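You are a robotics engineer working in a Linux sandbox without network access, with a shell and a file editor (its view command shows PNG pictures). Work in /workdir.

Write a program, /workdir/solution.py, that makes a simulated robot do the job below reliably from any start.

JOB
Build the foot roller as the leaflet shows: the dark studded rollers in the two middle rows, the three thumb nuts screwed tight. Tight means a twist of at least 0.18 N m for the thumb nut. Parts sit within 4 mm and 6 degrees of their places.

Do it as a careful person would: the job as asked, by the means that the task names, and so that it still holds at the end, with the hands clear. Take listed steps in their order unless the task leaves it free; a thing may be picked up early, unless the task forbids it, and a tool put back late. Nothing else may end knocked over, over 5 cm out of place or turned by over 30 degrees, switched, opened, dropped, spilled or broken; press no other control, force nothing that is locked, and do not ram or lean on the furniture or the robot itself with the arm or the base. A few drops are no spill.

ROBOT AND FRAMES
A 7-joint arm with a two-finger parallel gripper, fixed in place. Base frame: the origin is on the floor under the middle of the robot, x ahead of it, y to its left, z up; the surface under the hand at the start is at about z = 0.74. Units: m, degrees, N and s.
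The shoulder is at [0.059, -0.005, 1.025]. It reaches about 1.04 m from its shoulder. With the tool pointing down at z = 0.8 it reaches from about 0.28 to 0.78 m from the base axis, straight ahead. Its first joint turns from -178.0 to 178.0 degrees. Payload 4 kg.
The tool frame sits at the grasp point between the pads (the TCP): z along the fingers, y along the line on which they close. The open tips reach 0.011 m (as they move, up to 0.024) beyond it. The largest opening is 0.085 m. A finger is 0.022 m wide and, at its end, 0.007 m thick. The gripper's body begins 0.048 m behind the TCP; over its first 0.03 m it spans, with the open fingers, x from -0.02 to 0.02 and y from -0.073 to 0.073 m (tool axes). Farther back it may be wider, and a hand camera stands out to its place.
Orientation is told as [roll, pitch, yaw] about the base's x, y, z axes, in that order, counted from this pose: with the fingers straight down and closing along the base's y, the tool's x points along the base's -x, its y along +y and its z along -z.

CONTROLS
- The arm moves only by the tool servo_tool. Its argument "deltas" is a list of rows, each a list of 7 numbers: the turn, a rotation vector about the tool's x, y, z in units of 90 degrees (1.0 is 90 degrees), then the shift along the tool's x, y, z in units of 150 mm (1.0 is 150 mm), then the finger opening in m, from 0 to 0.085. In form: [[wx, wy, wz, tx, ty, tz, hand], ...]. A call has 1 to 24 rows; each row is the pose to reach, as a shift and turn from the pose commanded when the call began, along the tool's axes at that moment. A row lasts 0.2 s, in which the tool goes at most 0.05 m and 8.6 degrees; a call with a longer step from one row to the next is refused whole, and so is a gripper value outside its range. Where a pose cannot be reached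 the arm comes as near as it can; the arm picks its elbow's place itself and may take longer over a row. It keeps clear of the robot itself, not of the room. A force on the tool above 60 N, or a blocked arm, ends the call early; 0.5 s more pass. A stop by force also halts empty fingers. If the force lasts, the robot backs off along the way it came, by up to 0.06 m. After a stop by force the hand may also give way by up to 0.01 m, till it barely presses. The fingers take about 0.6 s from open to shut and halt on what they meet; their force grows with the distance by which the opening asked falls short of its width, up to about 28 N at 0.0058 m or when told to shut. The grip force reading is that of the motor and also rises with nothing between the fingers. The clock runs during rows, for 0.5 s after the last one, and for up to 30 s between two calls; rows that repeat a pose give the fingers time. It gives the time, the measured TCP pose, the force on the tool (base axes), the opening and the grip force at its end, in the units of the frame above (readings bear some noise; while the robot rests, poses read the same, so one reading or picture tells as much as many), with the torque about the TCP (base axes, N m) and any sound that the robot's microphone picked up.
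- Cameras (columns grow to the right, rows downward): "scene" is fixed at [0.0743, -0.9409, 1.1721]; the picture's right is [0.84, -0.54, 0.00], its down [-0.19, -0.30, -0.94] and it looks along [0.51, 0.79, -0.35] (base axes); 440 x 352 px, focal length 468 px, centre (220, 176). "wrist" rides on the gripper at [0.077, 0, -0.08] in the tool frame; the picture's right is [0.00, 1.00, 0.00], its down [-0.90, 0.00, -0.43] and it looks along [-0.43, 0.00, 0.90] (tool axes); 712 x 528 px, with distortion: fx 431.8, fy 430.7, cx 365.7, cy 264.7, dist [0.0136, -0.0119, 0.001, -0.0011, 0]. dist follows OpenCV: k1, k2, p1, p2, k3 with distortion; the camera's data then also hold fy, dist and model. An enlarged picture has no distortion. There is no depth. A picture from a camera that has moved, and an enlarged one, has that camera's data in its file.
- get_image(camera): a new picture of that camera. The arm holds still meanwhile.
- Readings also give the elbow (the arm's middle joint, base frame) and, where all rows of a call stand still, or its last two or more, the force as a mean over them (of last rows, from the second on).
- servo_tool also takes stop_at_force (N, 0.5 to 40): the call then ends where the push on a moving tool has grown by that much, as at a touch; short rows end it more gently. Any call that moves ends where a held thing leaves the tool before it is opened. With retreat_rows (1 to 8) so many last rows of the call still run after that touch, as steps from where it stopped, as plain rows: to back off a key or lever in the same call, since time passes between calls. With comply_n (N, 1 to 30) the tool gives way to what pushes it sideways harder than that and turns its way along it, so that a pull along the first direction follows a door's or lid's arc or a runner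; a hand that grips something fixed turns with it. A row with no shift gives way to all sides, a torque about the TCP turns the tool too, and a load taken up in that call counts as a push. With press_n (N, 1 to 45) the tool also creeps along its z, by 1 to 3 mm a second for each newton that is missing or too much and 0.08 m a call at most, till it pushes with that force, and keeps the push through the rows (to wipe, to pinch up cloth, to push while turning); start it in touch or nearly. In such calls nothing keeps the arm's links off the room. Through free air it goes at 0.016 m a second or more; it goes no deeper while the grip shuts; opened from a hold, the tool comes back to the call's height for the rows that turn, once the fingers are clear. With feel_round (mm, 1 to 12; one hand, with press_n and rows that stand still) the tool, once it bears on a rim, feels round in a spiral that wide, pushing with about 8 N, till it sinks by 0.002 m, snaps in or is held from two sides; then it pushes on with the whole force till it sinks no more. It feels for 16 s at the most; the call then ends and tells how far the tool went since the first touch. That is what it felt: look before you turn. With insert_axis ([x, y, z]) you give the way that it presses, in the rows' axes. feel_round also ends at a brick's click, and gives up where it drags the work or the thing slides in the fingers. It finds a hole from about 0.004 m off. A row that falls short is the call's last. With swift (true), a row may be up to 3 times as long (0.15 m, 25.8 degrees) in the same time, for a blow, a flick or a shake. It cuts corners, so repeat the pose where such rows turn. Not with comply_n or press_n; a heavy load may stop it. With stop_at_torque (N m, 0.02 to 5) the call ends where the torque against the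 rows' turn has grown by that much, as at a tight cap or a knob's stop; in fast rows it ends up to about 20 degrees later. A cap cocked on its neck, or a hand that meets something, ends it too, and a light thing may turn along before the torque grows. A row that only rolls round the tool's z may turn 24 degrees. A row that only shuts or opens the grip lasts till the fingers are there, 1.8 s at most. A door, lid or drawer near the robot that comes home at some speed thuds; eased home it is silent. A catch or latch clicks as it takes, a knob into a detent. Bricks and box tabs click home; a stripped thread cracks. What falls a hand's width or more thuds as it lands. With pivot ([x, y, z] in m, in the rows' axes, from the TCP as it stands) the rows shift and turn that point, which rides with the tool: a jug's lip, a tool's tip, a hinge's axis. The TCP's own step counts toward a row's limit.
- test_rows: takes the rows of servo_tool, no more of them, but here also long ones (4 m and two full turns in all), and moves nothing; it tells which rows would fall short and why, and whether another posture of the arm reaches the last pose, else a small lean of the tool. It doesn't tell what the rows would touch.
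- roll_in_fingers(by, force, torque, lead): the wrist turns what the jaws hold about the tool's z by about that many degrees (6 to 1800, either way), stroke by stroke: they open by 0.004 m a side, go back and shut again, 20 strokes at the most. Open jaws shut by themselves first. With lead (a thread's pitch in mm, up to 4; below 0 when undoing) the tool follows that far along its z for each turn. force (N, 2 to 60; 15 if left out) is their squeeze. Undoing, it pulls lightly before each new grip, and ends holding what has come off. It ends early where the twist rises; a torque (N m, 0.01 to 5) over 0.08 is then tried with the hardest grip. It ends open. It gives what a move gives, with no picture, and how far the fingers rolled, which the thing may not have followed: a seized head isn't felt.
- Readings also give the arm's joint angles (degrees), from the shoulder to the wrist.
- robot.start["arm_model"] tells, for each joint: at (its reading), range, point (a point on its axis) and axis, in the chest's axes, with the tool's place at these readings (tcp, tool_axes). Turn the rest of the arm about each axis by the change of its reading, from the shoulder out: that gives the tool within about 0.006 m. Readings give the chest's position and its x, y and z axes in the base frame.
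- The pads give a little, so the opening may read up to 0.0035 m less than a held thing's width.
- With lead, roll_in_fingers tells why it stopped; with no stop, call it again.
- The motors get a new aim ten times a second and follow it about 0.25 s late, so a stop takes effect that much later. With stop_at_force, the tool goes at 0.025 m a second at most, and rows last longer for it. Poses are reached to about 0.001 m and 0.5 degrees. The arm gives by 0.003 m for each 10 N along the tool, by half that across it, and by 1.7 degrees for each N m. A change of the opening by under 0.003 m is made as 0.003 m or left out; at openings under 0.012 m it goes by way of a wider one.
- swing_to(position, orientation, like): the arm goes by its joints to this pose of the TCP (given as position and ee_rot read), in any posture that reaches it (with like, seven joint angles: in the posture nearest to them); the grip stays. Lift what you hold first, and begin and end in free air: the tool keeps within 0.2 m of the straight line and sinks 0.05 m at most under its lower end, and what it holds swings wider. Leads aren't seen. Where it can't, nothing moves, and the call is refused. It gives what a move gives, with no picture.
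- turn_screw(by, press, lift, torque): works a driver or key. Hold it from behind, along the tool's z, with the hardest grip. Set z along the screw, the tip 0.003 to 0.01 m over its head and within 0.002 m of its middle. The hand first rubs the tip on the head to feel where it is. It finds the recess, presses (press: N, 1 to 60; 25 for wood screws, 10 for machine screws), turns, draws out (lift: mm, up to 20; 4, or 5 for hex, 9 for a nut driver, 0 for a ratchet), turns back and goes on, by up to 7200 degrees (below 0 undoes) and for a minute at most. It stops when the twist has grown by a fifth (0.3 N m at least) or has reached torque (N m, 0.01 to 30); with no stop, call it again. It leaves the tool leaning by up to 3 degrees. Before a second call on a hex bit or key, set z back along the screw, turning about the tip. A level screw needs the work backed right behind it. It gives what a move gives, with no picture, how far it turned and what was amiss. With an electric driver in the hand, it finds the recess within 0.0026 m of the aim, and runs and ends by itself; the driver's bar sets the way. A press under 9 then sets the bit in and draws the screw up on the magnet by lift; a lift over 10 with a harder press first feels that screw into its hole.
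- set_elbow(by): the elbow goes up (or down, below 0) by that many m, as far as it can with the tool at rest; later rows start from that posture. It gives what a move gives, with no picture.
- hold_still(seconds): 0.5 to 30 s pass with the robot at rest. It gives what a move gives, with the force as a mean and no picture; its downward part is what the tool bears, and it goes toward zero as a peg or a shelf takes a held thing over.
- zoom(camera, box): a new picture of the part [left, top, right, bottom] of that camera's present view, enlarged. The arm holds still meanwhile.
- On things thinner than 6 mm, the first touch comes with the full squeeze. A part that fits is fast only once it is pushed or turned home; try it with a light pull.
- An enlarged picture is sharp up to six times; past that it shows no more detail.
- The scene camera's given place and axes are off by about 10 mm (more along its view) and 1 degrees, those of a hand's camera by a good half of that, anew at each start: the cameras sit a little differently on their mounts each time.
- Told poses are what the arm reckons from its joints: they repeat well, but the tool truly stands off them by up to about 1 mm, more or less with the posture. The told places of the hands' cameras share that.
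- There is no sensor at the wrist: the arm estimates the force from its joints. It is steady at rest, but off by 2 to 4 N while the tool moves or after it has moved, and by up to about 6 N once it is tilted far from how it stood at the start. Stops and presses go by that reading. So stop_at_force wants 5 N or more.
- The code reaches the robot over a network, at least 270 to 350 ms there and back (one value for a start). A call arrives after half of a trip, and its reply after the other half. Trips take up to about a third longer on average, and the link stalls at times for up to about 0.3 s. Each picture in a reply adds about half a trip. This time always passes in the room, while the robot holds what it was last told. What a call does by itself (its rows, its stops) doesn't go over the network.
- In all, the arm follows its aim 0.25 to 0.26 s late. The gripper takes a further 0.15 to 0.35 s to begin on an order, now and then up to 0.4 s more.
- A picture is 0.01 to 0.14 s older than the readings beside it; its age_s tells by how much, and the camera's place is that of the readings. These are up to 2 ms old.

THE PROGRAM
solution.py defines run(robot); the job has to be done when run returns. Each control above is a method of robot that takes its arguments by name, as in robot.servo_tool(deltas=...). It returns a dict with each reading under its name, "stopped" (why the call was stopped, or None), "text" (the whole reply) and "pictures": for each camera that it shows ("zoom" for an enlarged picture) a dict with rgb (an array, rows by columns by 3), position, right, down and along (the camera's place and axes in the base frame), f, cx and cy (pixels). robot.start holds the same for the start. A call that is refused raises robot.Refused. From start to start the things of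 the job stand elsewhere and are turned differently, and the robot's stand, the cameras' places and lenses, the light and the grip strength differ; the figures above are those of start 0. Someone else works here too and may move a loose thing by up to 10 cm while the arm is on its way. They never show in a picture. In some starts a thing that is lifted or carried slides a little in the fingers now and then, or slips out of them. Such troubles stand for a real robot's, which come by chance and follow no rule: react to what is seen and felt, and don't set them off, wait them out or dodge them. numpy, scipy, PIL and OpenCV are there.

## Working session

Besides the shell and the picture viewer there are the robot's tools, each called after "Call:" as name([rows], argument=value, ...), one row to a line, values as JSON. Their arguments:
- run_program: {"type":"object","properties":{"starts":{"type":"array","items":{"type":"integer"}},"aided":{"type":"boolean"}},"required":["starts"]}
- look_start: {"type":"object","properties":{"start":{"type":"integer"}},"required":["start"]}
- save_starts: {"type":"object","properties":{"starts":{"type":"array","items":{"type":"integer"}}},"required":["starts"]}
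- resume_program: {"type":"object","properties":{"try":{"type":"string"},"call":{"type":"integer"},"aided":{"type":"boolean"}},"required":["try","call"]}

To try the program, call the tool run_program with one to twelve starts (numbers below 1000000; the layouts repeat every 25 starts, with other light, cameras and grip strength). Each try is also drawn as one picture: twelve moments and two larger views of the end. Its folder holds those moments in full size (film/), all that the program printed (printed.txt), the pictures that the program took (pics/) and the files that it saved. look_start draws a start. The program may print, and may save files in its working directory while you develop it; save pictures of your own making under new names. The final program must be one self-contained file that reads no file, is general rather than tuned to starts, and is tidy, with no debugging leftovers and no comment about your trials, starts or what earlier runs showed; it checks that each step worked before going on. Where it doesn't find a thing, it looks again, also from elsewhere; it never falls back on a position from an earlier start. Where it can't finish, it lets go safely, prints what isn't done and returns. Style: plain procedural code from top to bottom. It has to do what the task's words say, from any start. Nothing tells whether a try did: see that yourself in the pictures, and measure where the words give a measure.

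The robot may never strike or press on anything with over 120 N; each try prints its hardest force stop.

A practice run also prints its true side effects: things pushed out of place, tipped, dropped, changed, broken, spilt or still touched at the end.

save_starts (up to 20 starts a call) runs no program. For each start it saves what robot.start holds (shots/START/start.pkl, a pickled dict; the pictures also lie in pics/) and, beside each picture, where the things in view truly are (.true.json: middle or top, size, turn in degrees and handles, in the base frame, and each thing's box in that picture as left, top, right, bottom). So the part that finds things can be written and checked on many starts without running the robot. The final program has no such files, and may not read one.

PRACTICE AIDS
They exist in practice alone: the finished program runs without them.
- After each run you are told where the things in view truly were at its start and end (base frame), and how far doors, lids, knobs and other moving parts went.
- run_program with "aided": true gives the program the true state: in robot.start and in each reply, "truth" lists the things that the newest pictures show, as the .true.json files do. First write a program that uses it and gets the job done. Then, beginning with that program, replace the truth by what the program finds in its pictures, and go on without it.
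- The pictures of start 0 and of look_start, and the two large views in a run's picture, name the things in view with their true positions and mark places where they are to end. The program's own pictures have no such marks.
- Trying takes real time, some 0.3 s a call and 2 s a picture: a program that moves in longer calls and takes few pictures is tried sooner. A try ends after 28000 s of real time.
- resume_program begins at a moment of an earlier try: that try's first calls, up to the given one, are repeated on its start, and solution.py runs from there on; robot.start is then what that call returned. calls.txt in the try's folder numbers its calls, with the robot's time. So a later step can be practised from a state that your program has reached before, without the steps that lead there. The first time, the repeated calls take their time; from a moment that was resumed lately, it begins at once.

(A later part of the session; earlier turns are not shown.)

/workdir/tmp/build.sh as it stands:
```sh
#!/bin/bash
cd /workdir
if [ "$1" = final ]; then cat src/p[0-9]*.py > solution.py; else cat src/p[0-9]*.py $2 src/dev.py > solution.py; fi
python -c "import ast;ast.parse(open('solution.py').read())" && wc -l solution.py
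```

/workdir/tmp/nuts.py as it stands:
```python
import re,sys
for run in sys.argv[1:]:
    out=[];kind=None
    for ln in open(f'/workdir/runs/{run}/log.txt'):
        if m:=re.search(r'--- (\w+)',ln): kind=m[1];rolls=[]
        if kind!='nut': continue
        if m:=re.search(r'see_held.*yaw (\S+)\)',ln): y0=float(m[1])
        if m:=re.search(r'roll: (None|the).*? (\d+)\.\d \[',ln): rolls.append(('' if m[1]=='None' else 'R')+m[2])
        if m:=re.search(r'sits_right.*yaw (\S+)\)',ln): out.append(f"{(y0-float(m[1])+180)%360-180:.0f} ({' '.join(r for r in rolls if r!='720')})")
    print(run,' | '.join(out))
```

View /workdir/tmp/ev_a.png

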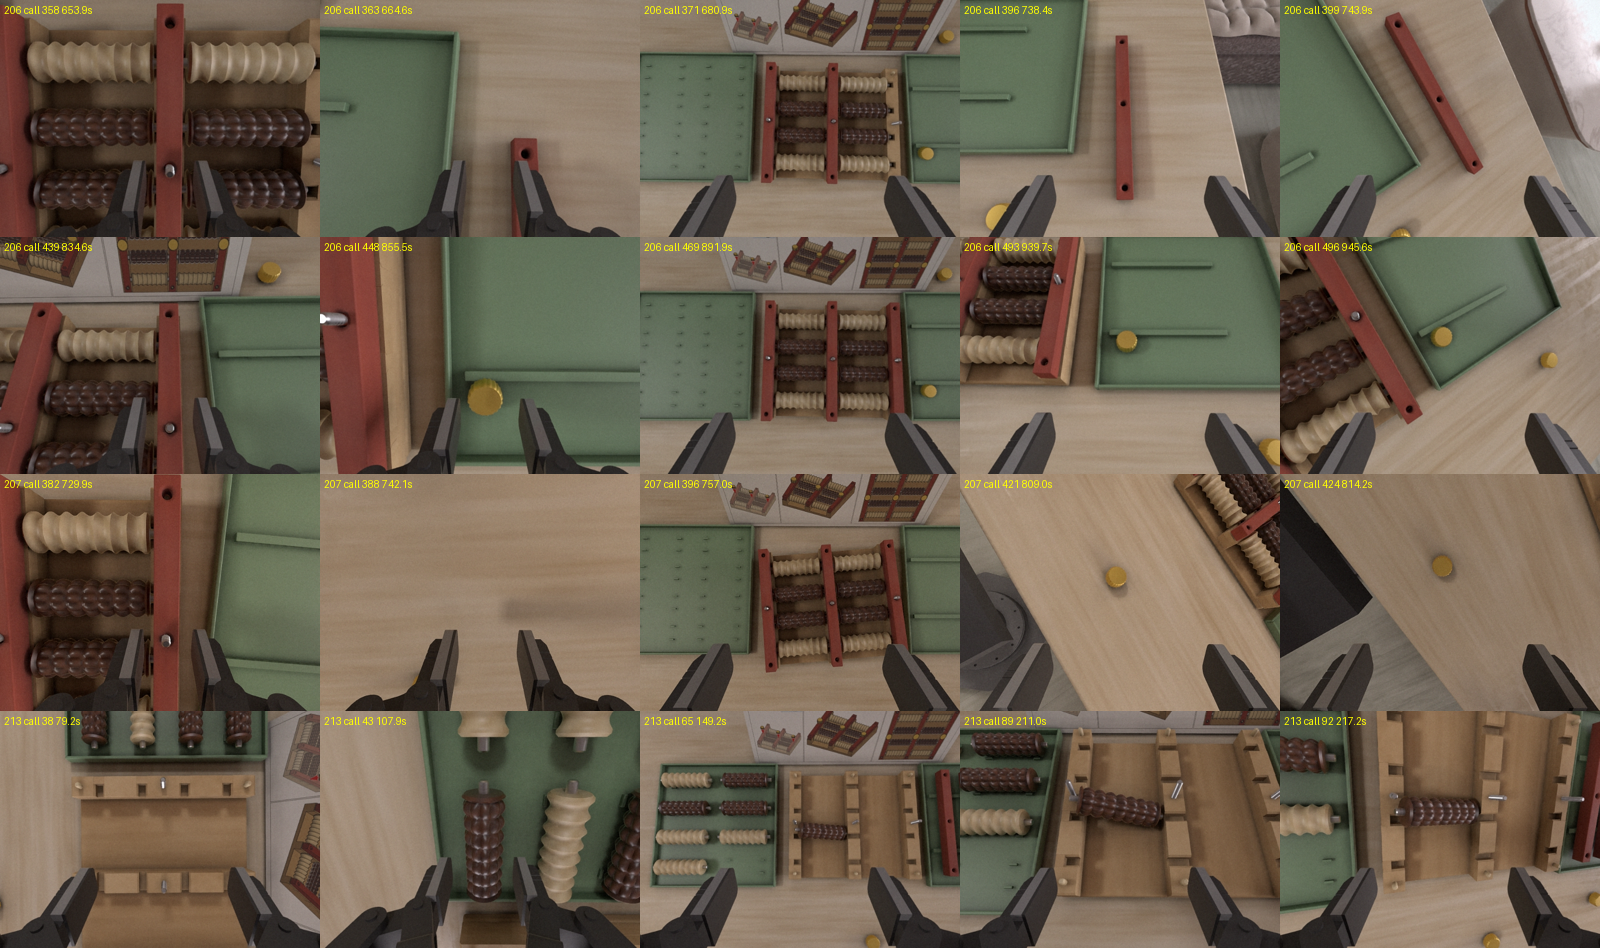

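View /workdir/tmp/ev_b.png

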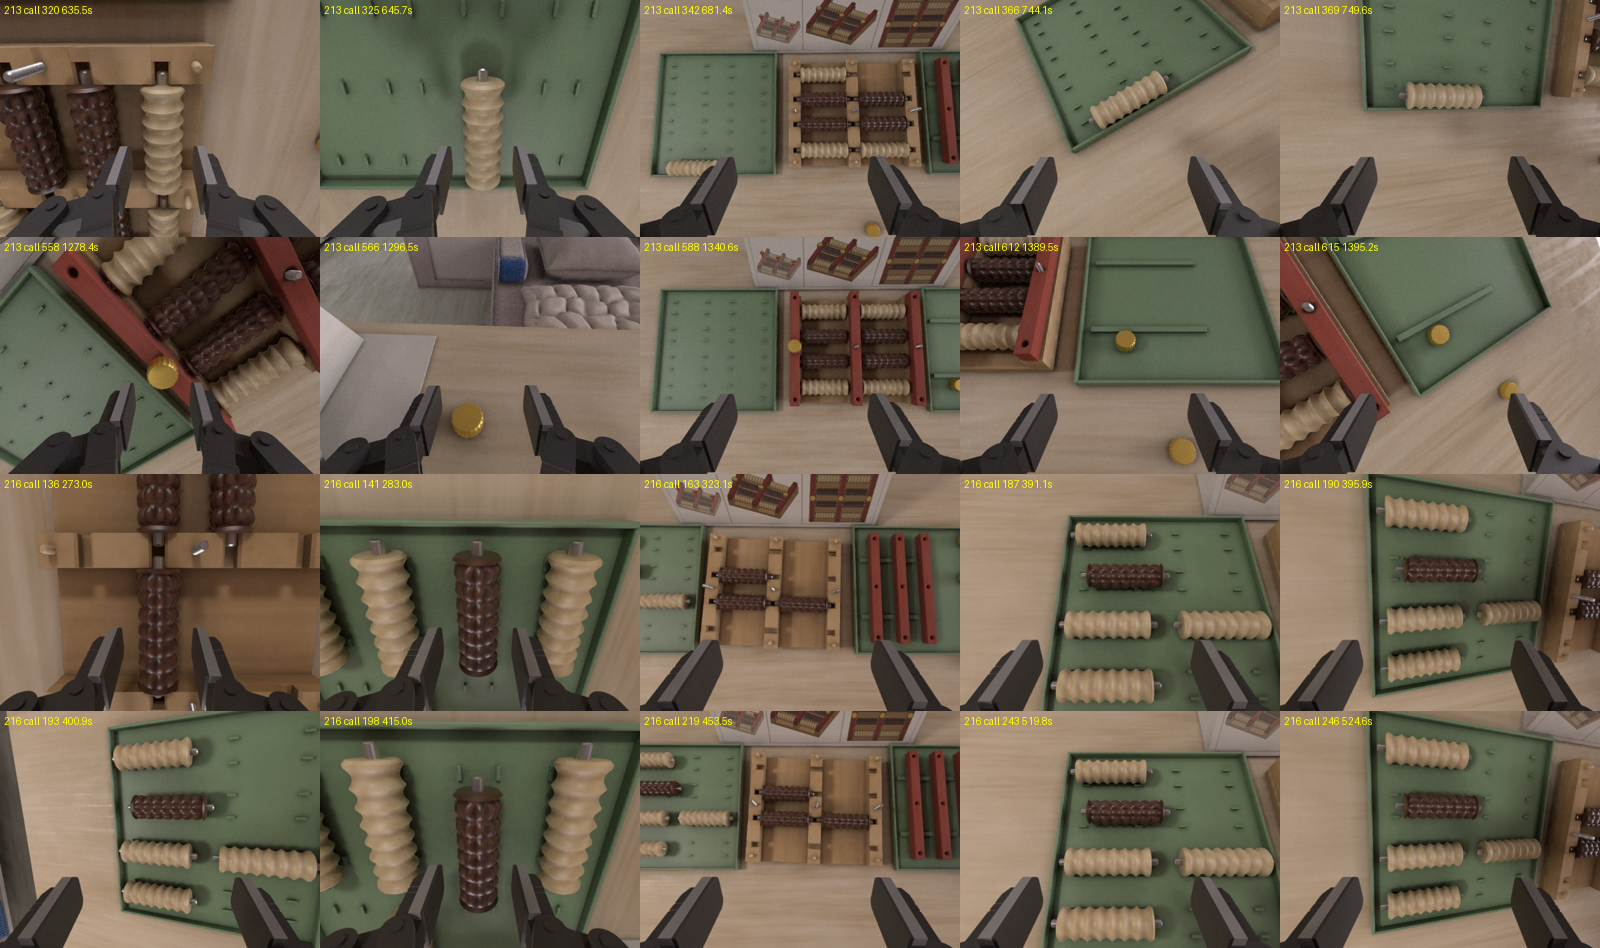

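```bash
cd /workdir && cat tmp/lg.sh; tmp/build.sh dev
```

```text
#!/bin/bash
# lg.sh run from to
awk -v a=$2 -v b=$3 '{n=substr($0,2,index($0,"]")-2); split(n,x," "); if (x[1]+0>=a && x[1]+0<=b) print}' /workdir/runs/$1/log.txt | sed 's/  */ /g' | cut -c1-${4:-170}
1682 solution.py
```

Call:
run_program(starts=[206,216], aided=true)

```text
start 206: the program ran to its end; ended at 1742 s after 647 calls; force stops 0; side effects: none; picture: runs/046_start206/film.png
truly, at the start (base frame, m): foot roller frame middle [0.628, -0.149, 0.774], turned -91.0 degrees; ribbed roller middle [0.552, 0.204, 0.762], turned -90.0 degrees; ribbed roller middle [0.614, 0.076, 0.762], turned -90.0 degrees; studded roller middle [0.552, 0.076, 0.762], turned -90.0 degrees; studded roller middle [0.676, 0.204, 0.762], turned -90.0 degrees; studded roller middle [0.676, 0.076, 0.762], turned -90.0 degrees; studded roller middle [0.738, 0.076, 0.762], turned -90.0 degrees; ribbed roller middle [0.614, 0.204, 0.762], turned -90.0 degrees; ribbed roller middle [0.738, 0.204, 0.762], turned -90.0 degrees; cover rail middle [0.65, -0.602, 0.75], turned 92.0 degrees; cover rail middle [0.645, -0.402, 0.762], turned -90.0 degrees; cover rail middle [0.645, -0.454, 0.762], turned -90.0 degrees; thumb nut middle [0.443, -0.504, 0.748], turned 125.0 degrees; thumb nut middle [0.57, -0.341, 0.755], turned 158.0 degrees; thumb nut middle [0.823, -0.408, 0.748], turned -35.0 degrees; foot roller leaflet middle [0.877, -0.15, 0.873], turned -90.0 degrees
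truly, at the end (base frame, m): foot roller frame middle [0.628, -0.149, 0.774], turned -91.0 degrees; ribbed roller middle [0.549, -0.207, 0.773], turned -91.0 degrees; ribbed roller middle [0.551, -0.088, 0.773], turned -91.0 degrees; studded roller middle [0.603, -0.09, 0.773], turned -91.0 degrees; studded roller middle [0.653, -0.208, 0.773], turned -91.0 degrees; studded roller middle [0.655, -0.091, 0.773], turned -91.0 degrees; studded roller middle [0.601, -0.209, 0.773], turned -91.0 degrees; ribbed roller middle [0.706, -0.21, 0.773], turned -91.0 degrees; ribbed roller middle [0.708, -0.092, 0.773], turned -91.0 degrees; cover rail middle [0.627, -0.267, 0.789], turned 89.0 degrees; cover rail middle [0.63, -0.03, 0.789], turned -91.0 degrees; cover rail middle [0.629, -0.148, 0.789], turned -91.0 degrees; thumb nut middle [0.626, -0.267, 0.807], turned 100.0 degrees; thumb nut middle [0.63, -0.03, 0.807], turned 123.0 degrees; thumb nut middle [0.628, -0.149, 0.807], turned -57.0 degrees; foot roller leaflet middle [0.877, -0.15, 0.873], turned -90.0 degrees
The foot roller is built.
notes: travel@147 insert@147 | pics 71 calls 647 cpu 93

start 216: the program ran to its end; ended at 2278 s after 875 calls; force stops 0; side effects: none; picture: runs/046_start216/film.png
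truly, at the start (base frame, m): foot roller frame middle [0.635, -0.046, 0.774], turned -92.0 degrees; ribbed roller middle [0.552, 0.304, 0.762], turned -90.0 degrees; ribbed roller middle [0.614, 0.176, 0.762], turned -90.0 degrees; studded roller middle [0.552, 0.176, 0.762], turned -90.0 degrees; studded roller middle [0.676, 0.304, 0.762], turned -90.0 degrees; studded roller middle [0.676, 0.176, 0.762], turned -90.0 degrees; studded roller middle [0.738, 0.176, 0.762], turned -90.0 degrees; ribbed roller middle [0.614, 0.304, 0.762], turned -90.0 degrees; ribbed roller middle [0.738, 0.304, 0.762], turned -90.0 degrees; cover rail middle [0.645, -0.25, 0.762], turned -90.0 degrees; cover rail middle [0.645, -0.302, 0.762], turned -90.0 degrees; cover rail middle [0.645, -0.354, 0.762], turned -90.0 degrees; thumb nut middle [0.495, -0.459, 0.748], turned 105.0 degrees; thumb nut middle [0.668, -0.446, 0.754], turned 26.0 degrees; thumb nut middle [0.75, -0.452, 0.754], turned 57.0 degrees; roller tray middle [0.645, 0.24, 0.748], turned -90.0 degrees
truly, at the end (base frame, m): foot roller frame middle [0.635, -0.045, 0.774], turned -92.0 degrees; ribbed roller middle [0.555, -0.102, 0.773], turned -92.0 degrees; ribbed roller middle [0.56, 0.016, 0.773], turned -92.0 degrees; studded roller middle [0.611, 0.015, 0.773], turned -92.0 degrees; studded roller middle [0.66, -0.106, 0.773], turned -92.0 degrees; studded roller middle [0.664, 0.013, 0.773], turned -92.0 degrees; studded roller middle [0.607, -0.103, 0.773], turned -92.0 degrees; ribbed roller middle [0.711, -0.107, 0.773], turned -92.0 degrees; ribbed roller middle [0.716, 0.01, 0.773], turned -92.0 degrees; cover rail middle [0.639, 0.073, 0.789], turned -92.0 degrees; cover rail middle [0.635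, -0.045, 0.789], turned -92.0 degrees; cover rail middle [0.631, -0.164, 0.789], turned -92.0 degrees; thumb nut middle [0.631, -0.164, 0.807], turned 85.0 degrees; thumb nut middle [0.639, 0.073, 0.807], turned 5.0 degrees; thumb nut middle [0.635, -0.045, 0.807], turned 33.0 degrees; foot roller leaflet middle [0.878, -0.05, 0.873], turned -90.0 degrees
The foot roller is built.
notes: pick@180 travel@274 insert@274 travel@335 insert@335 travel@495 insert@495 pick@705 | pics 111 calls 875 cpu 170
```

```bash
cd /workdir && tmp/build.sh final && md5sum solution.py && for r in "168 183" "262 277" "325 338" "484 497" "693 708"; do echo "== $r"; tmp/lg.sh 046_start216 $r 200 | head -24; done; echo; tmp/lg.sh 046_start206 136 150 200 | head -24; python tmp/nuts.py 046_start206 046_start216
```

```text
1594 solution.py
063bc131a265173872bb6a3d8f7f856b  solution.py
== 168 183
[170 334] see_again True v24 [614.2 176.1 762.7] err [0.2 0.1 0.7] (tilt 0 yaw -90.0) tool [613.8 175.5 810.7] y-90 l0 j[ 9. 51. -16. 74. 15. 57. 62.] 
[180 351] STOP servo_tool in row 6: the held thing left the [0.6138, 0.1757, 0.8108] [-1.2, -1.4, -1.0] 0.0157
[180 351] pick False w 0.0157 [613.9 175.6 810.5] y-90 l0 firm True 
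[180 351] build_in None 
== 262 277
[274 544] STOP servo_tool in row 5: the held thing left the [0.7336, 0.2381, 0.8608] [0.7, -0.5, -0.8] 0.0204
[274 544] travel False [715.1 4. 821.3] y-92 l30 at [733.8 238. 860.5] y-90 l30 
[274 544] insert False [733.8 238. 860.5] y-90 l30 j[ 5. 63. -6. 44. -26. 71. 90.] off [234.6 -10.3 67.1] 
[274 544] build_in None 
== 325 338
[335 682] STOP servo_tool in row 5: the held thing left the [0.7389, 0.2738, 0.8603] [0.2, -1.1, 0.2] 0.0188
[335 682] travel False [715.1 3.3 820.9] y-92 l30 at [739. 273.7 860. ] y-89 l30 
[335 682] insert False [739. 273.7 860. ] y-89 l30 j[ 4. 68. -22. 36. -10. 72. 82.] off [271.2 -14.1 67. ] 
[335 682] build_in None 
== 484 497
[495 995] STOP servo_tool in row 3: the held thing left the [0.6403, -0.2517, 0.8577] [-0.2, -1.6, 0.8] 0.0
[495 995] travel False [636.1 73.7 851. ] y178 l20 at [ 640.3 -252. 857.5] y-180 l20 
[495 995] insert False [ 640.3 -252. 857.5] y-180 l20 j[-26. 42. 4. 84. -20. 37. 43.] off [ 15.2 -325.3 46.6] 
[495 995] build_in None 
[497 999] put_aside None [ 640.5 -251.8 888.1] y-180 l20 
== 693 708
[694 1566] see_again True v93 [ 749.5 -452.3 755.6] err [-0.5 -0.3 1.6] (tilt 0 yaw 57.0) tool [ 745.1 -443.6 805.4] y102 l48 j[ -5. 75. 43. 48. 4. 40. -71.] 
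[705 1583] STOP servo_tool in row 6: the held thing left the [0.7441, -0.443, 0.807] [-0.2, -3.8, 0.3] 0.0
[705 1583] pick False w 0.0 [ 744.1 -443.1 806.9] y102 l48 firm True 
[705 1583] build_in None 
[707 1587] put_aside None [ 744.2 -442.8 837. ] y102 l48 

[147 287] STOP servo_tool in row 6: the held thing left the [0.675, 0.205, 0.8599] [-1.9, 0.0, -0.7] 0.0
[147 287] travel False [ 653.3 -209. 819.7] y-91 l0 at [675.8 205. 860.4] y-90 l0 
[147 287] insert False [675.8 205. 860.4] y-90 l0 j[ 11. 57. -19. 51. 17. 74. 63.] off [414.2 -15.2 69.2] 
[147 287] build_in None 
[149 291] put_aside None [675.8 204.5 890.4] y-90 l0 
046_start206 33 (R21 R1) | 20 (R2 R2) | 23 (R2 R20)
046_start216 28 (R2 R1) | 19 (R2 R20) | 21 (R18 R1)
```

Call:
run_program(starts=[218,219,220,221,222,223,224,225,226,227,228,229], aided=false)

```text
start 218: the program ran to its end; ended at 1585 s after 587 calls; force stops 0; side effects: none; picture: runs/047_start218/film.png
truly, at the start (base frame, m): foot roller frame middle [0.629, -0.099, 0.774], turned -89.0 degrees; ribbed roller middle [0.552, 0.254, 0.762], turned -90.0 degrees; ribbed roller middle [0.614, 0.126, 0.762], turned -90.0 degrees; studded roller middle [0.552, 0.126, 0.762], turned -90.0 degrees; studded roller middle [0.676, 0.254, 0.762], turned -90.0 degrees; studded roller middle [0.676, 0.126, 0.762], turned -90.0 degrees; studded roller middle [0.738, 0.126, 0.762], turned -90.0 degrees; ribbed roller middle [0.614, 0.254, 0.762], turned -90.0 degrees; ribbed roller middle [0.738, 0.254, 0.762], turned -90.0 degrees; cover rail middle [0.645, -0.3, 0.762], turned -90.0 degrees; cover rail middle [0.645, -0.352, 0.762], turned -90.0 degrees; cover rail middle [0.645, -0.404, 0.762], turned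 -90.0 degrees; thumb nut middle [0.414, -0.239, 0.748], turned 146.0 degrees; thumb nut middle [0.428, -0.397, 0.748], turned 77.0 degrees; thumb nut middle [0.739, -0.603, 0.748], turned -47.0 degrees
truly, at the end (base frame, m): foot roller frame middle [0.628, -0.099, 0.774], turned -89.0 degrees; ribbed roller middle [0.551, -0.16, 0.773], turned -89.0 degrees; ribbed roller middle [0.55, -0.041, 0.773], turned -89.0 degrees; studded roller middle [0.602, -0.04, 0.773], turned -89.0 degrees; studded roller middle [0.656, -0.158, 0.773], turned -89.0 degrees; studded roller middle [0.654, -0.04, 0.773], turned -89.0 degrees; studded roller middle [0.604, -0.159, 0.773], turned -89.0 degrees; ribbed roller middle [0.708, -0.158, 0.773], turned -89.0 degrees; ribbed roller middle [0.706, -0.039, 0.773], turned -89.0 degrees; cover rail middle [0.626, 0.019, 0.789], turned -89.0 degrees; cover rail middle [0.629, -0.099, 0.789], turned -89.0 degrees; cover rail middle [0.631, -0.218, 0.789], turned -89.0 degrees; thumb nut middle [0.626, 0.019, 0.807], turned 123.0 degrees; thumb nut middle [0.628, -0.099, 0.807], turned 52.0 degrees; thumb nut middle [0.631, -0.218, 0.807], turned -66.0 degrees; foot roller leaflet middle [0.878, -0.1, 0.873], turned -90.0 degrees
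The foot roller is built.

start 219: the program ran to its end; ended at 1783 s after 628 calls; force stops 0; side effects: none; picture: runs/047_start219/film.png
truly, at the start (base frame, m): foot roller frame middle [0.632, -0.106, 0.774], turned -89.0 degrees; ribbed roller middle [0.552, 0.254, 0.762], turned -90.0 degrees; ribbed roller middle [0.614, 0.126, 0.762], turned -90.0 degrees; studded roller middle [0.552, 0.126, 0.762], turned -90.0 degrees; studded roller middle [0.676, 0.254, 0.762], turned -90.0 degrees; studded roller middle [0.676, 0.126, 0.762], turned -90.0 degrees; studded roller middle [0.738, 0.126, 0.762], turned -90.0 degrees; ribbed roller middle [0.614, 0.254, 0.762], turned -90.0 degrees; ribbed roller middle [0.738, 0.254, 0.762], turned -90.0 degrees; cover rail middle [0.645, -0.3, 0.762], turned -90.0 degrees; cover rail middle [0.645, -0.352, 0.762], turned -90.0 degrees; cover rail middle [0.645, -0.404, 0.762], turned -90.0 degrees; thumb nut middle [0.44, -0.513, 0.748], turned 177.0 degrees; thumb nut middle [0.854, -0.557, 0.748], turned -83.0 degrees; thumb nut middle [0.842, -0.365, 0.748], turned 122.0 degrees; roller tray middle [0.645, 0.19, 0.748], turned -90.0 degrees
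truly, at the end (base frame, m): foot roller frame middle [0.633, -0.106, 0.774], turned -89.0 degrees; ribbed roller middle [0.556, -0.167, 0.773], turned -89.0 degrees; ribbed roller middle [0.553, -0.048, 0.773], turned -89.0 degrees; studded roller middle [0.606, -0.047, 0.773], turned -89.0 degrees; studded roller middle [0.66, -0.165, 0.773], turned -89.0 degrees; studded roller middle [0.657, -0.047, 0.773], turned -88.0 degrees; studded roller middle [0.608, -0.166, 0.773], turned -89.0 degrees; ribbed roller middle [0.712, -0.164, 0.773], turned -89.0 degrees; ribbed roller middle [0.709, -0.046, 0.773], turned -89.0 degrees; cover rail middle [0.629, 0.013, 0.789], turned -89.0 degrees; cover rail middle [0.633, -0.105, 0.789], turned -89.0 degrees; cover rail middle [0.635, -0.224, 0.789], turned -89.0 degrees; thumb nut middle [0.633, -0.106, 0.807], turned -162.0 degrees; thumb nut middle [0.635, -0.224, 0.807], turned -100.0 degrees; thumb nut middle [0.63, 0.013, 0.807], turned 105.0 degrees; foot roller leaflet middle [0.877, -0.1, 0.873], turned -90.0 degrees
The foot roller is built.

start 220: the program ran to its end; ended at 1610 s after 586 calls; force stops 0; side effects: none; picture: runs/047_start220/film.png
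truly, at the start (base frame, m): foot roller frame middle [0.643, -0.013, 0.774], turned -92.0 degrees; ribbed roller middle [0.562, 0.352, 0.762], turned -90.0 degrees; ribbed roller middle [0.625, 0.224, 0.762], turned -90.0 degrees; studded roller middle [0.562, 0.224, 0.762], turned -90.0 degrees; studded roller middle [0.687, 0.352, 0.762], turned -90.0 degrees; studded roller middle [0.687, 0.224, 0.762], turned -90.0 degrees; studded roller middle [0.749, 0.224, 0.762], turned -90.0 degrees; ribbed roller middle [0.625, 0.352, 0.762], turned -90.0 degrees; ribbed roller middle [0.749, 0.352, 0.762], turned -90.0 degrees; cover rail middle [0.655, -0.202, 0.762], turned -90.0 degrees; cover rail middle [0.655, -0.254, 0.762], turned -90.0 degrees; cover rail middle [0.655, -0.306, 0.762], turned -90.0 degrees; thumb nut middle [0.486, -0.053, 0.748], turned 96.0 degrees; thumb nut middle [0.697, -0.351, 0.754], turned -33.0 degrees; thumb nut middle [0.771, -0.402, 0.754], turned -81.0 degrees; roller tray middle [0.655, 0.288, 0.748], turned -90.0 degrees
truly, at the end (base frame, m): foot roller frame middle [0.644, -0.012, 0.774], turned -92.0 degrees; ribbed roller middle [0.564, -0.069, 0.773], turned -92.0 degrees; ribbed roller middle [0.568, 0.048, 0.773], turned -91.0 degrees; studded roller middle [0.62, 0.047, 0.773], turned -91.0 degrees; studded roller middle [0.669, -0.072, 0.773], turned -92.0 degrees; studded roller middle [0.672, 0.046, 0.773], turned -92.0 degrees; studded roller middle [0.616, -0.07, 0.773], turned -92.0 degrees; ribbed roller middle [0.72, -0.074, 0.773], turned -92.0 degrees; ribbed roller middle [0.724, 0.045, 0.773], turned -92.0 degrees; cover rail middle [0.647, 0.106, 0.789], turned -92.0 degrees; cover rail middle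 [0.643, -0.012, 0.789], turned -92.0 degrees; cover rail middle [0.64, -0.13, 0.789], turned -91.0 degrees; thumb nut middle [0.647, 0.106, 0.807], turned 79.0 degrees; thumb nut middle [0.644, -0.012, 0.807], turned -53.0 degrees; thumb nut middle [0.64, -0.131, 0.807], turned -88.0 degrees; cover rail tray middle [0.645, -0.282, 0.767], turned -86.0 degrees
The foot roller is built.

start 221: the program ran to its end; ended at 1620 s after 600 calls; force stops 0; side effects: none; picture: runs/047_start221/film.png
truly, at the start (base frame, m): foot roller frame middle [0.633, -0.199, 0.774], turned -89.0 degrees; ribbed roller middle [0.552, 0.154, 0.762], turned -90.0 degrees; ribbed roller middle [0.614, 0.026, 0.762], turned -90.0 degrees; studded roller middle [0.552, 0.026, 0.762], turned -90.0 degrees; studded roller middle [0.676, 0.154, 0.762], turned -90.0 degrees; studded roller middle [0.676, 0.026, 0.762], turned -90.0 degrees; studded roller middle [0.738, 0.026, 0.762], turned -90.0 degrees; ribbed roller middle [0.614, 0.154, 0.762], turned -90.0 degrees; ribbed roller middle [0.738, 0.154, 0.762], turned -90.0 degrees; cover rail middle [0.645, -0.4, 0.762], turned -90.0 degrees; cover rail middle [0.645, -0.452, 0.762], turned -90.0 degrees; cover rail middle [0.645, -0.504, 0.762], turned -90.0 degrees; thumb nut middle [0.462, -0.5, 0.748], turned -109.0 degrees; thumb nut middle [0.494, -0.395, 0.748], turned -133.0 degrees; thumb nut middle [0.864, -0.569, 0.748], turned -95.0 degrees; cover rail tray middle [0.645, -0.49, 0.748], turned -90.0 degrees
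truly, at the end (base frame, m): foot roller frame middle [0.634, -0.198, 0.774], turned -89.0 degrees; ribbed roller middle [0.557, -0.258, 0.773], turned -89.0 degrees; ribbed roller middle [0.555, -0.141, 0.773], turned -89.0 degrees; studded roller middle [0.607, -0.14, 0.773], turned -89.0 degrees; studded roller middle [0.66, -0.258, 0.773], turned -89.0 degrees; studded roller middle [0.659, -0.14, 0.773], turned -89.0 degrees; studded roller middle [0.609, -0.258, 0.773], turned -89.0 degrees; ribbed roller middle [0.713, -0.257, 0.773], turned -89.0 degrees; ribbed roller middle [0.711, -0.139, 0.773], turned -89.0 degrees; cover rail middle [0.632, -0.08, 0.789], turned -89.0 degrees; cover rail middle [0.634, -0.198, 0.789], turned -89.0 degrees; cover rail middle [0.636, -0.316, 0.789], turned -89.0 degrees; thumb nut middle [0.634, -0.198, 0.807], turned -132.0 degrees; thumb nut middle [0.632, -0.08, 0.807], turned -157.0 degrees; thumb nut middle [0.635, -0.317, 0.807], turned -117.0 degrees; roller tray middle [0.645, 0.09, 0.748], turned -90.0 degrees
The foot roller is built.

start 222: the program ran to its end; ended at 1938 s after 707 calls; force stops 0; side effects: none; picture: runs/047_start222/film.png
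truly, at the start (base frame, m): foot roller frame middle [0.625, -0.103, 0.774], turned -94.0 degrees; ribbed roller middle [0.552, 0.254, 0.762], turned -90.0 degrees; ribbed roller middle [0.614, 0.126, 0.762], turned -90.0 degrees; studded roller middle [0.552, 0.126, 0.762], turned -90.0 degrees; studded roller middle [0.676, 0.254, 0.762], turned -90.0 degrees; studded roller middle [0.676, 0.126, 0.762], turned -90.0 degrees; studded roller middle [0.738, 0.126, 0.762], turned -90.0 degrees; ribbed roller middle [0.614, 0.254, 0.762], turned -90.0 degrees; ribbed roller middle [0.738, 0.254, 0.762], turned -90.0 degrees; cover rail middle [0.645, -0.3, 0.762], turned -90.0 degrees; cover rail middle [0.645, -0.352, 0.762], turned -90.0 degrees; cover rail middle [0.645, -0.404, 0.762], turned -90.0 degrees; thumb nut middle [0.471, -0.313, 0.748], turned -103.0 degrees; thumb nut middle [0.845, -0.382, 0.748], turned 131.0 degrees; thumb nut middle [0.931, -0.372, 0.748], turned -48.0 degrees; cover rail tray middle [0.645, -0.39, 0.748], turned -90.0 degrees
truly, at the end (base frame, m): foot roller frame middle [0.625, -0.102, 0.774], turned -94.0 degrees; ribbed roller middle [0.544, -0.156, 0.773], turned -94.0 degrees; ribbed roller middle [0.552, -0.037, 0.773], turned -94.0 degrees; studded roller middle [0.604, -0.041, 0.773], turned -94.0 degrees; studded roller middle [0.647, -0.164, 0.773], turned -94.0 degrees; studded roller middle [0.655, -0.046, 0.773], turned -94.0 degrees; studded roller middle [0.595, -0.16, 0.773], turned -94.0 degrees; ribbed roller middle [0.699, -0.168, 0.773], turned -94.0 degrees; ribbed roller middle [0.708, -0.049, 0.773], turned -94.0 degrees; cover rail middle [0.634, 0.016, 0.789], turned -94.0 degrees; cover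 rail middle [0.625, -0.102, 0.789], turned -94.0 degrees; cover rail middle [0.616, -0.22, 0.789], turned -95.0 degrees; thumb nut middle [0.634, 0.016, 0.807], turned -131.0 degrees; thumb nut middle [0.625, -0.102, 0.807], turned 108.0 degrees; thumb nut middle [0.616, -0.22, 0.807], turned -70.0 degrees; foot roller leaflet middle [0.877, -0.1, 0.873], turned -90.0 degrees
The foot roller is built.

start 223: the program ran to its end; ended at 1736 s after 634 calls; force stops 0; side effects: none; picture: runs/047_start223/film.png
truly, at the start (base frame, m): foot roller frame middle [0.64, -0.1, 0.774], turned -90.0 degrees; ribbed roller middle [0.552, 0.254, 0.762], turned -90.0 degrees; ribbed roller middle [0.614, 0.126, 0.762], turned -90.0 degrees; studded roller middle [0.552, 0.126, 0.762], turned -90.0 degrees; studded roller middle [0.676, 0.254, 0.762], turned -90.0 degrees; studded roller middle [0.676, 0.126, 0.762], turned -90.0 degrees; studded roller middle [0.738, 0.126, 0.762], turned -90.0 degrees; ribbed roller middle [0.614, 0.254, 0.762], turned -90.0 degrees; ribbed roller middle [0.738, 0.254, 0.762], turned -90.0 degrees; cover rail middle [0.49, -0.302, 0.75], turned 2.0 degrees; cover rail middle [0.645, -0.352, 0.762], turned -90.0 degrees; cover rail middle [0.645, -0.404, 0.762], turned -90.0 degrees; thumb nut middle [0.462, -0.509, 0.748], turned 126.0 degrees; thumb nut middle [0.725, -0.565, 0.748], turned 112.0 degrees; thumb nut middle [0.881, -0.364, 0.748], turned 68.0 degrees; cover rail tray middle [0.645, -0.39, 0.748], turned -90.0 degrees
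truly, at the end (base frame, m): foot roller frame middle [0.64, -0.099, 0.774], turned -90.0 degrees; ribbed roller middle [0.562, -0.158, 0.773], turned -90.0 degrees; ribbed roller middle [0.562, -0.041, 0.773], turned -90.0 degrees; studded roller middle [0.614, -0.159, 0.773], turned -90.0 degrees; studded roller middle [0.666, -0.159, 0.773], turned -90.0 degrees; studded roller middle [0.614, -0.041, 0.773], turned -90.0 degrees; studded roller middle [0.667, -0.041, 0.773], turned -90.0 degrees; ribbed roller middle [0.718, -0.159, 0.773], turned -90.0 degrees; ribbed roller middle [0.718, -0.04, 0.773], turned -90.0 degrees; cover rail middle [0.64, 0.019, 0.789], turned 90.0 degrees; cover rail middle [0.641, -0.099, 0.789], turned -90.0 degrees; cover rail middle [0.64, -0.217, 0.789], turned -90.0 degrees; thumb nut middle [0.64, -0.099, 0.807], turned 101.0 degrees; thumb nut middle [0.64, -0.218, 0.807], turned 89.0 degrees; thumb nut middle [0.64, 0.019, 0.807], turned 31.0 degrees; foot roller leaflet middle [0.877, -0.1, 0.873], turned -90.0 degrees
The foot roller is built.

start 224: the program ran to its end; ended at 1976 s after 725 calls; force stops 0; side effects: none; picture: runs/047_start224/film.png
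truly, at the start (base frame, m): foot roller frame middle [0.629, -0.103, 0.774], turned -87.0 degrees; ribbed roller middle [0.552, 0.254, 0.762], turned -90.0 degrees; ribbed roller middle [0.614, 0.126, 0.762], turned -90.0 degrees; studded roller middle [0.552, 0.126, 0.762], turned -90.0 degrees; studded roller middle [0.676, 0.254, 0.762], turned -90.0 degrees; studded roller middle [0.676, 0.126, 0.762], turned -90.0 degrees; studded roller middle [0.738, 0.126, 0.762], turned -90.0 degrees; ribbed roller middle [0.614, 0.254, 0.762], turned -90.0 degrees; ribbed roller middle [0.738, 0.254, 0.762], turned -90.0 degrees; cover rail middle [0.645, -0.3, 0.762], turned -90.0 degrees; cover rail middle [0.645, -0.352, 0.762], turned -90.0 degrees; cover rail middle [0.645, -0.404, 0.762], turned -90.0 degrees; thumb nut middle [0.436, -0.456, 0.748], turned 140.0 degrees; thumb nut middle [0.755, -0.476, 0.754], turned -119.0 degrees; thumb nut middle [0.886, -0.373, 0.748], turned -151.0 degrees; roller tray middle [0.645, 0.19, 0.748], turned -90.0 degrees
truly, at the end (base frame, m): foot roller frame middle [0.629, -0.103, 0.774], turned -87.0 degrees; ribbed roller middle [0.555, -0.166, 0.773], turned -87.0 degrees; ribbed roller middle [0.548, -0.048, 0.773], turned -87.0 degrees; studded roller middle [0.601, -0.045, 0.773], turned -87.0 degrees; studded roller middle [0.659, -0.161, 0.773], turned -87.0 degrees; studded roller middle [0.653, -0.042, 0.773], turned -87.0 degrees; studded roller middle [0.607, -0.164, 0.773], turned -87.0 degrees; ribbed roller middle [0.71, -0.158, 0.773], turned -87.0 degrees; ribbed roller middle [0.705, -0.039, 0.773], turned -87.0 degrees; cover rail middle [0.624, 0.016, 0.789], turned -87.0 degrees; cover rail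 middle [0.63, -0.102, 0.789], turned -87.0 degrees; cover rail middle [0.636, -0.221, 0.789], turned -87.0 degrees; thumb nut middle [0.635, -0.221, 0.807], turned 115.0 degrees; thumb nut middle [0.629, -0.103, 0.807], turned -139.0 degrees; thumb nut middle [0.623, 0.016, 0.807], turned 166.0 degrees; foot roller leaflet middle [0.877, -0.1, 0.873], turned -90.0 degrees
The foot roller is built.

start 225: the program ran to its end; ended at 1648 s after 583 calls; force stops 0; side effects: none; picture: runs/047_start225/film.png
truly, at the start (base frame, m): foot roller frame middle [0.645, -0.098, 0.774], turned -88.0 degrees; ribbed roller middle [0.549, 0.252, 0.762], turned -89.0 degrees; ribbed roller middle [0.615, 0.125, 0.762], turned -88.0 degrees; studded roller middle [0.553, 0.124, 0.762], turned -88.0 degrees; studded roller middle [0.674, 0.255, 0.762], turned -88.0 degrees; studded roller middle [0.677, 0.127, 0.762], turned -88.0 degrees; studded roller middle [0.739, 0.129, 0.762], turned -88.0 degrees; ribbed roller middle [0.611, 0.253, 0.762], turned -88.0 degrees; ribbed roller middle [0.736, 0.257, 0.762], turned -88.0 degrees; cover rail middle [0.658, -0.3, 0.762], turned -88.0 degrees; cover rail middle [0.66, -0.352, 0.762], turned -88.0 degrees; cover rail middle [0.661, -0.404, 0.762], turned -88.0 degrees; thumb nut middle [0.434, -0.505, 0.748], turned 40.0 degrees; thumb nut middle [0.616, -0.584, 0.748], turned 17.0 degrees; thumb nut middle [0.724, -0.451, 0.754], turned -155.0 degrees; cover rail tray middle [0.66, -0.39, 0.748], turned -88.0 degrees
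truly, at the end (base frame, m): foot roller frame middle [0.645, -0.098, 0.774], turned -88.0 degrees; ribbed roller middle [0.569, -0.159, 0.773], turned -88.0 degrees; ribbed roller middle [0.565, -0.041, 0.773], turned -88.0 degrees; studded roller middle [0.617, -0.04, 0.773], turned -88.0 degrees; studded roller middle [0.674, -0.156, 0.773], turned -88.0 degrees; studded roller middle [0.669, -0.038, 0.773], turned -88.0 degrees; studded roller middle [0.621, -0.158, 0.773], turned -88.0 degrees; ribbed roller middle [0.725, -0.154, 0.773], turned -88.0 degrees; ribbed roller middle [0.721, -0.036, 0.773], turned -88.0 degrees; cover rail middle [0.641, 0.022, 0.789], turned -88.0 degrees; cover rail middle [0.645, -0.097, 0.789], turned -88.0 degrees; cover rail middle [0.649, -0.216, 0.789], turned -88.0 degrees; thumb nut middle [0.645, -0.098, 0.807], turned 15.0 degrees; thumb nut middle [0.649, -0.216, 0.807], turned -6.0 degrees; thumb nut middle [0.641, 0.021, 0.807], turned 180.0 degrees; foot roller leaflet middle [0.885, -0.093, 0.873], turned -88.0 degrees
The foot roller is built.

start 226: the program ran to its end; ended at 1750 s after 631 calls; force stops 0; side effects: none; picture: runs/047_start226/film.png
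truly, at the start (base frame, m): foot roller frame middle [0.615, -0.197, 0.774], turned -85.0 degrees; ribbed roller middle [0.552, 0.154, 0.762], turned -90.0 degrees; ribbed roller middle [0.614, 0.026, 0.762], turned -90.0 degrees; studded roller middle [0.552, 0.026, 0.762], turned -90.0 degrees; studded roller middle [0.676, 0.154, 0.762], turned -90.0 degrees; studded roller middle [0.676, 0.026, 0.762], turned -90.0 degrees; studded roller middle [0.738, 0.026, 0.762], turned -90.0 degrees; ribbed roller middle [0.614, 0.154, 0.762], turned -90.0 degrees; ribbed roller middle [0.738, 0.154, 0.762], turned -90.0 degrees; cover rail middle [0.645, -0.4, 0.762], turned -90.0 degrees; cover rail middle [0.645, -0.452, 0.762], turned -90.0 degrees; cover rail middle [0.645, -0.504, 0.762], turned -90.0 degrees; thumb nut middle [0.457, -0.518, 0.748], turned 102.0 degrees; thumb nut middle [0.44, -0.318, 0.748], turned 115.0 degrees; thumb nut middle [0.76, -0.678, 0.748], turned 77.0 degrees; roller tray middle [0.645, 0.09, 0.748], turned -90.0 degrees
truly, at the end (base frame, m): foot roller frame middle [0.616, -0.196, 0.774], turned -85.0 degrees; ribbed roller middle [0.543, -0.262, 0.773], turned -85.0 degrees; ribbed roller middle [0.532, -0.145, 0.773], turned -85.0 degrees; studded roller middle [0.585, -0.14, 0.773], turned -85.0 degrees; studded roller middle [0.647, -0.254, 0.773], turned -85.0 degrees; studded roller middle [0.636, -0.136, 0.773], turned -85.0 degrees; studded roller middle [0.595, -0.258, 0.773], turned -85.0 degrees; ribbed roller middle [0.699, -0.249, 0.773], turned -85.0 degrees; ribbed roller middle [0.689, -0.131, 0.773], turned -85.0 degrees; cover rail middle [0.605, -0.078, 0.789], turned -85.0 degrees; cover rail middle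 [0.615, -0.197, 0.789], turned -85.0 degrees; cover rail middle [0.627, -0.314, 0.789], turned -85.0 degrees; thumb nut middle [0.616, -0.196, 0.807], turned 82.0 degrees; thumb nut middle [0.605, -0.078, 0.807], turned 94.0 degrees; thumb nut middle [0.626, -0.314, 0.807], turned 43.0 degrees; roller tray middle [0.645, 0.09, 0.748], turned -90.0 degrees
The foot roller is built.

start 227: the program ran to its end; ended at 1610 s after 578 calls; force stops 0; side effects: none; picture: runs/047_start227/film.png
truly, at the start (base frame, m): foot roller frame middle [0.64, -0.049, 0.774], turned -86.0 degrees; ribbed roller middle [0.552, 0.304, 0.762], turned -90.0 degrees; ribbed roller middle [0.614, 0.176, 0.762], turned -90.0 degrees; studded roller middle [0.552, 0.176, 0.762], turned -90.0 degrees; studded roller middle [0.676, 0.304, 0.762], turned -90.0 degrees; studded roller middle [0.676, 0.176, 0.762], turned -90.0 degrees; studded roller middle [0.738, 0.176, 0.762], turned -90.0 degrees; ribbed roller middle [0.614, 0.304, 0.762], turned -90.0 degrees; ribbed roller middle [0.738, 0.304, 0.762], turned -90.0 degrees; cover rail middle [0.645, -0.25, 0.762], turned -90.0 degrees; cover rail middle [0.645, -0.302, 0.762], turned -90.0 degrees; cover rail middle [0.645, -0.354, 0.762], turned -90.0 degrees; thumb nut middle [0.399, -0.198, 0.748], turned 55.0 degrees; thumb nut middle [0.467, -0.15, 0.748], turned 101.0 degrees; thumb nut middle [0.837, -0.412, 0.748], turned -67.0 degrees; roller tray middle [0.645, 0.24, 0.748], turned -90.0 degrees
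truly, at the end (base frame, m): foot roller frame middle [0.64, -0.049, 0.774], turned -85.0 degrees; ribbed roller middle [0.567, -0.114, 0.773], turned -85.0 degrees; ribbed roller middle [0.557, 0.004, 0.773], turned -86.0 degrees; studded roller middle [0.609, 0.008, 0.773], turned -86.0 degrees; studded roller middle [0.67, -0.106, 0.773], turned -85.0 degrees; studded roller middle [0.661, 0.011, 0.773], turned -86.0 degrees; studded roller middle [0.619, -0.109, 0.773], turned -85.0 degrees; ribbed roller middle [0.722, -0.102, 0.773], turned -85.0 degrees; ribbed roller middle [0.713, 0.016, 0.773], turned -86.0 degrees; cover rail middle [0.63, 0.069, 0.789], turned -86.0 degrees; cover rail middle [0.64, -0.049, 0.789], turned -85.0 degrees; cover rail middle [0.648, -0.166, 0.789], turned -86.0 degrees; thumb nut middle [0.64, -0.049, 0.807], turned 32.0 degrees; thumb nut middle [0.63, 0.069, 0.807], turned 81.0 degrees; thumb nut middle [0.649, -0.167, 0.807], turned -91.0 degrees; foot roller leaflet middle [0.877, -0.05, 0.873], turned -90.0 degrees
The foot roller is built.

start 228: the program ran to its end; ended at 1642 s after 582 calls; force stops 0; side effects: none; picture: runs/047_start228/film.png
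truly, at the start (base frame, m): foot roller frame middle [0.64, -0.1, 0.774], turned -90.0 degrees; ribbed roller middle [0.552, 0.254, 0.762], turned -90.0 degrees; ribbed roller middle [0.614, 0.126, 0.762], turned -90.0 degrees; studded roller middle [0.552, 0.126, 0.762], turned -90.0 degrees; studded roller middle [0.676, 0.254, 0.762], turned -90.0 degrees; studded roller middle [0.676, 0.126, 0.762], turned -90.0 degrees; studded roller middle [0.738, 0.126, 0.762], turned -90.0 degrees; ribbed roller middle [0.614, 0.254, 0.762], turned -90.0 degrees; ribbed roller middle [0.738, 0.254, 0.762], turned -90.0 degrees; cover rail middle [0.47, -0.211, 0.75], turned 7.0 degrees; cover rail middle [0.645, -0.352, 0.762], turned -90.0 degrees; cover rail middle [0.645, -0.404, 0.762], turned -90.0 degrees; thumb nut middle [0.596, -0.575, 0.748], turned -126.0 degrees; thumb nut middle [0.844, -0.365, 0.748], turned 141.0 degrees; thumb nut middle [0.9, -0.438, 0.748], turned 174.0 degrees
truly, at the end (base frame, m): foot roller frame middle [0.64, -0.1, 0.774], turned -90.0 degrees; ribbed roller middle [0.563, -0.159, 0.773], turned -90.0 degrees; ribbed roller middle [0.562, -0.041, 0.773], turned -90.0 degrees; studded roller middle [0.615, -0.159, 0.773], turned -90.0 degrees; studded roller middle [0.667, -0.16, 0.773], turned -90.0 degrees; studded roller middle [0.615, -0.041, 0.773], turned -90.0 degrees; studded roller middle [0.666, -0.041, 0.773], turned -90.0 degrees; ribbed roller middle [0.719, -0.159, 0.773], turned -90.0 degrees; ribbed roller middle [0.719, -0.04, 0.773], turned -90.0 degrees; cover rail middle [0.64, 0.019, 0.789], turned -90.0 degrees; cover rail middle [0.64, -0.099, 0.789], turned -90.0 degrees; cover rail middle [0.64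, -0.218, 0.789], turned -90.0 degrees; thumb nut middle [0.641, -0.218, 0.807], turned -148.0 degrees; thumb nut middle [0.64, 0.019, 0.807], turned 105.0 degrees; thumb nut middle [0.64, -0.1, 0.807], turned 151.0 degrees; foot roller leaflet middle [0.878, -0.1, 0.873], turned -90.0 degrees
The foot roller is built.

start 229: the program ran to its end; ended at 1619 s after 568 calls; force stops 0; side effects: none; picture: runs/047_start229/film.png
truly, at the start (base frame, m): foot roller frame middle [0.648, -0.139, 0.774], turned -90.0 degrees; ribbed roller middle [0.552, 0.204, 0.762], turned -90.0 degrees; ribbed roller middle [0.614, 0.076, 0.762], turned -90.0 degrees; studded roller middle [0.552, 0.076, 0.762], turned -90.0 degrees; studded roller middle [0.676, 0.204, 0.762], turned -90.0 degrees; studded roller middle [0.676, 0.076, 0.762], turned -90.0 degrees; studded roller middle [0.738, 0.076, 0.762], turned -90.0 degrees; ribbed roller middle [0.614, 0.204, 0.762], turned -90.0 degrees; ribbed roller middle [0.738, 0.204, 0.762], turned -90.0 degrees; cover rail middle [0.645, -0.35, 0.762], turned -90.0 degrees; cover rail middle [0.645, -0.402, 0.762], turned -90.0 degrees; cover rail middle [0.645, -0.454, 0.762], turned -90.0 degrees; thumb nut middle [0.488, -0.411, 0.748], turned 96.0 degrees; thumb nut middle [0.393, -0.174, 0.748], turned -148.0 degrees; thumb nut middle [0.858, -0.438, 0.748], turned 67.0 degrees; roller tray middle [0.645, 0.14, 0.748], turned -90.0 degrees
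truly, at the end (base frame, m): foot roller frame middle [0.649, -0.139, 0.774], turned -90.0 degrees; ribbed roller middle [0.57, -0.199, 0.773], turned -90.0 degrees; ribbed roller middle [0.57, -0.08, 0.773], turned -90.0 degrees; studded roller middle [0.623, -0.199, 0.773], turned -90.0 degrees; studded roller middle [0.675, -0.198, 0.773], turned -90.0 degrees; studded roller middle [0.623, -0.08, 0.773], turned -90.0 degrees; studded roller middle [0.674, -0.081, 0.773], turned -90.0 degrees; ribbed roller middle [0.727, -0.199, 0.773], turned -90.0 degrees; ribbed roller middle [0.727, -0.08, 0.773], turned -90.0 degrees; cover rail middle [0.649, -0.02, 0.789], turned -90.0 degrees; cover rail middle [0.648, -0.139, 0.789], turned -90.0 degrees; cover rail middle [0.649, -0.257, 0.789], turned -90.0 degrees; thumb nut middle [0.649, -0.139, 0.807], turned 73.0 degrees; thumb nut middle [0.648, -0.021, 0.807], turned -170.0 degrees; thumb nut middle [0.649, -0.258, 0.807], turned 44.0 degrees; foot roller leaflet middle [0.877, -0.15, 0.873], turned -90.0 degrees
The foot roller is built.
```

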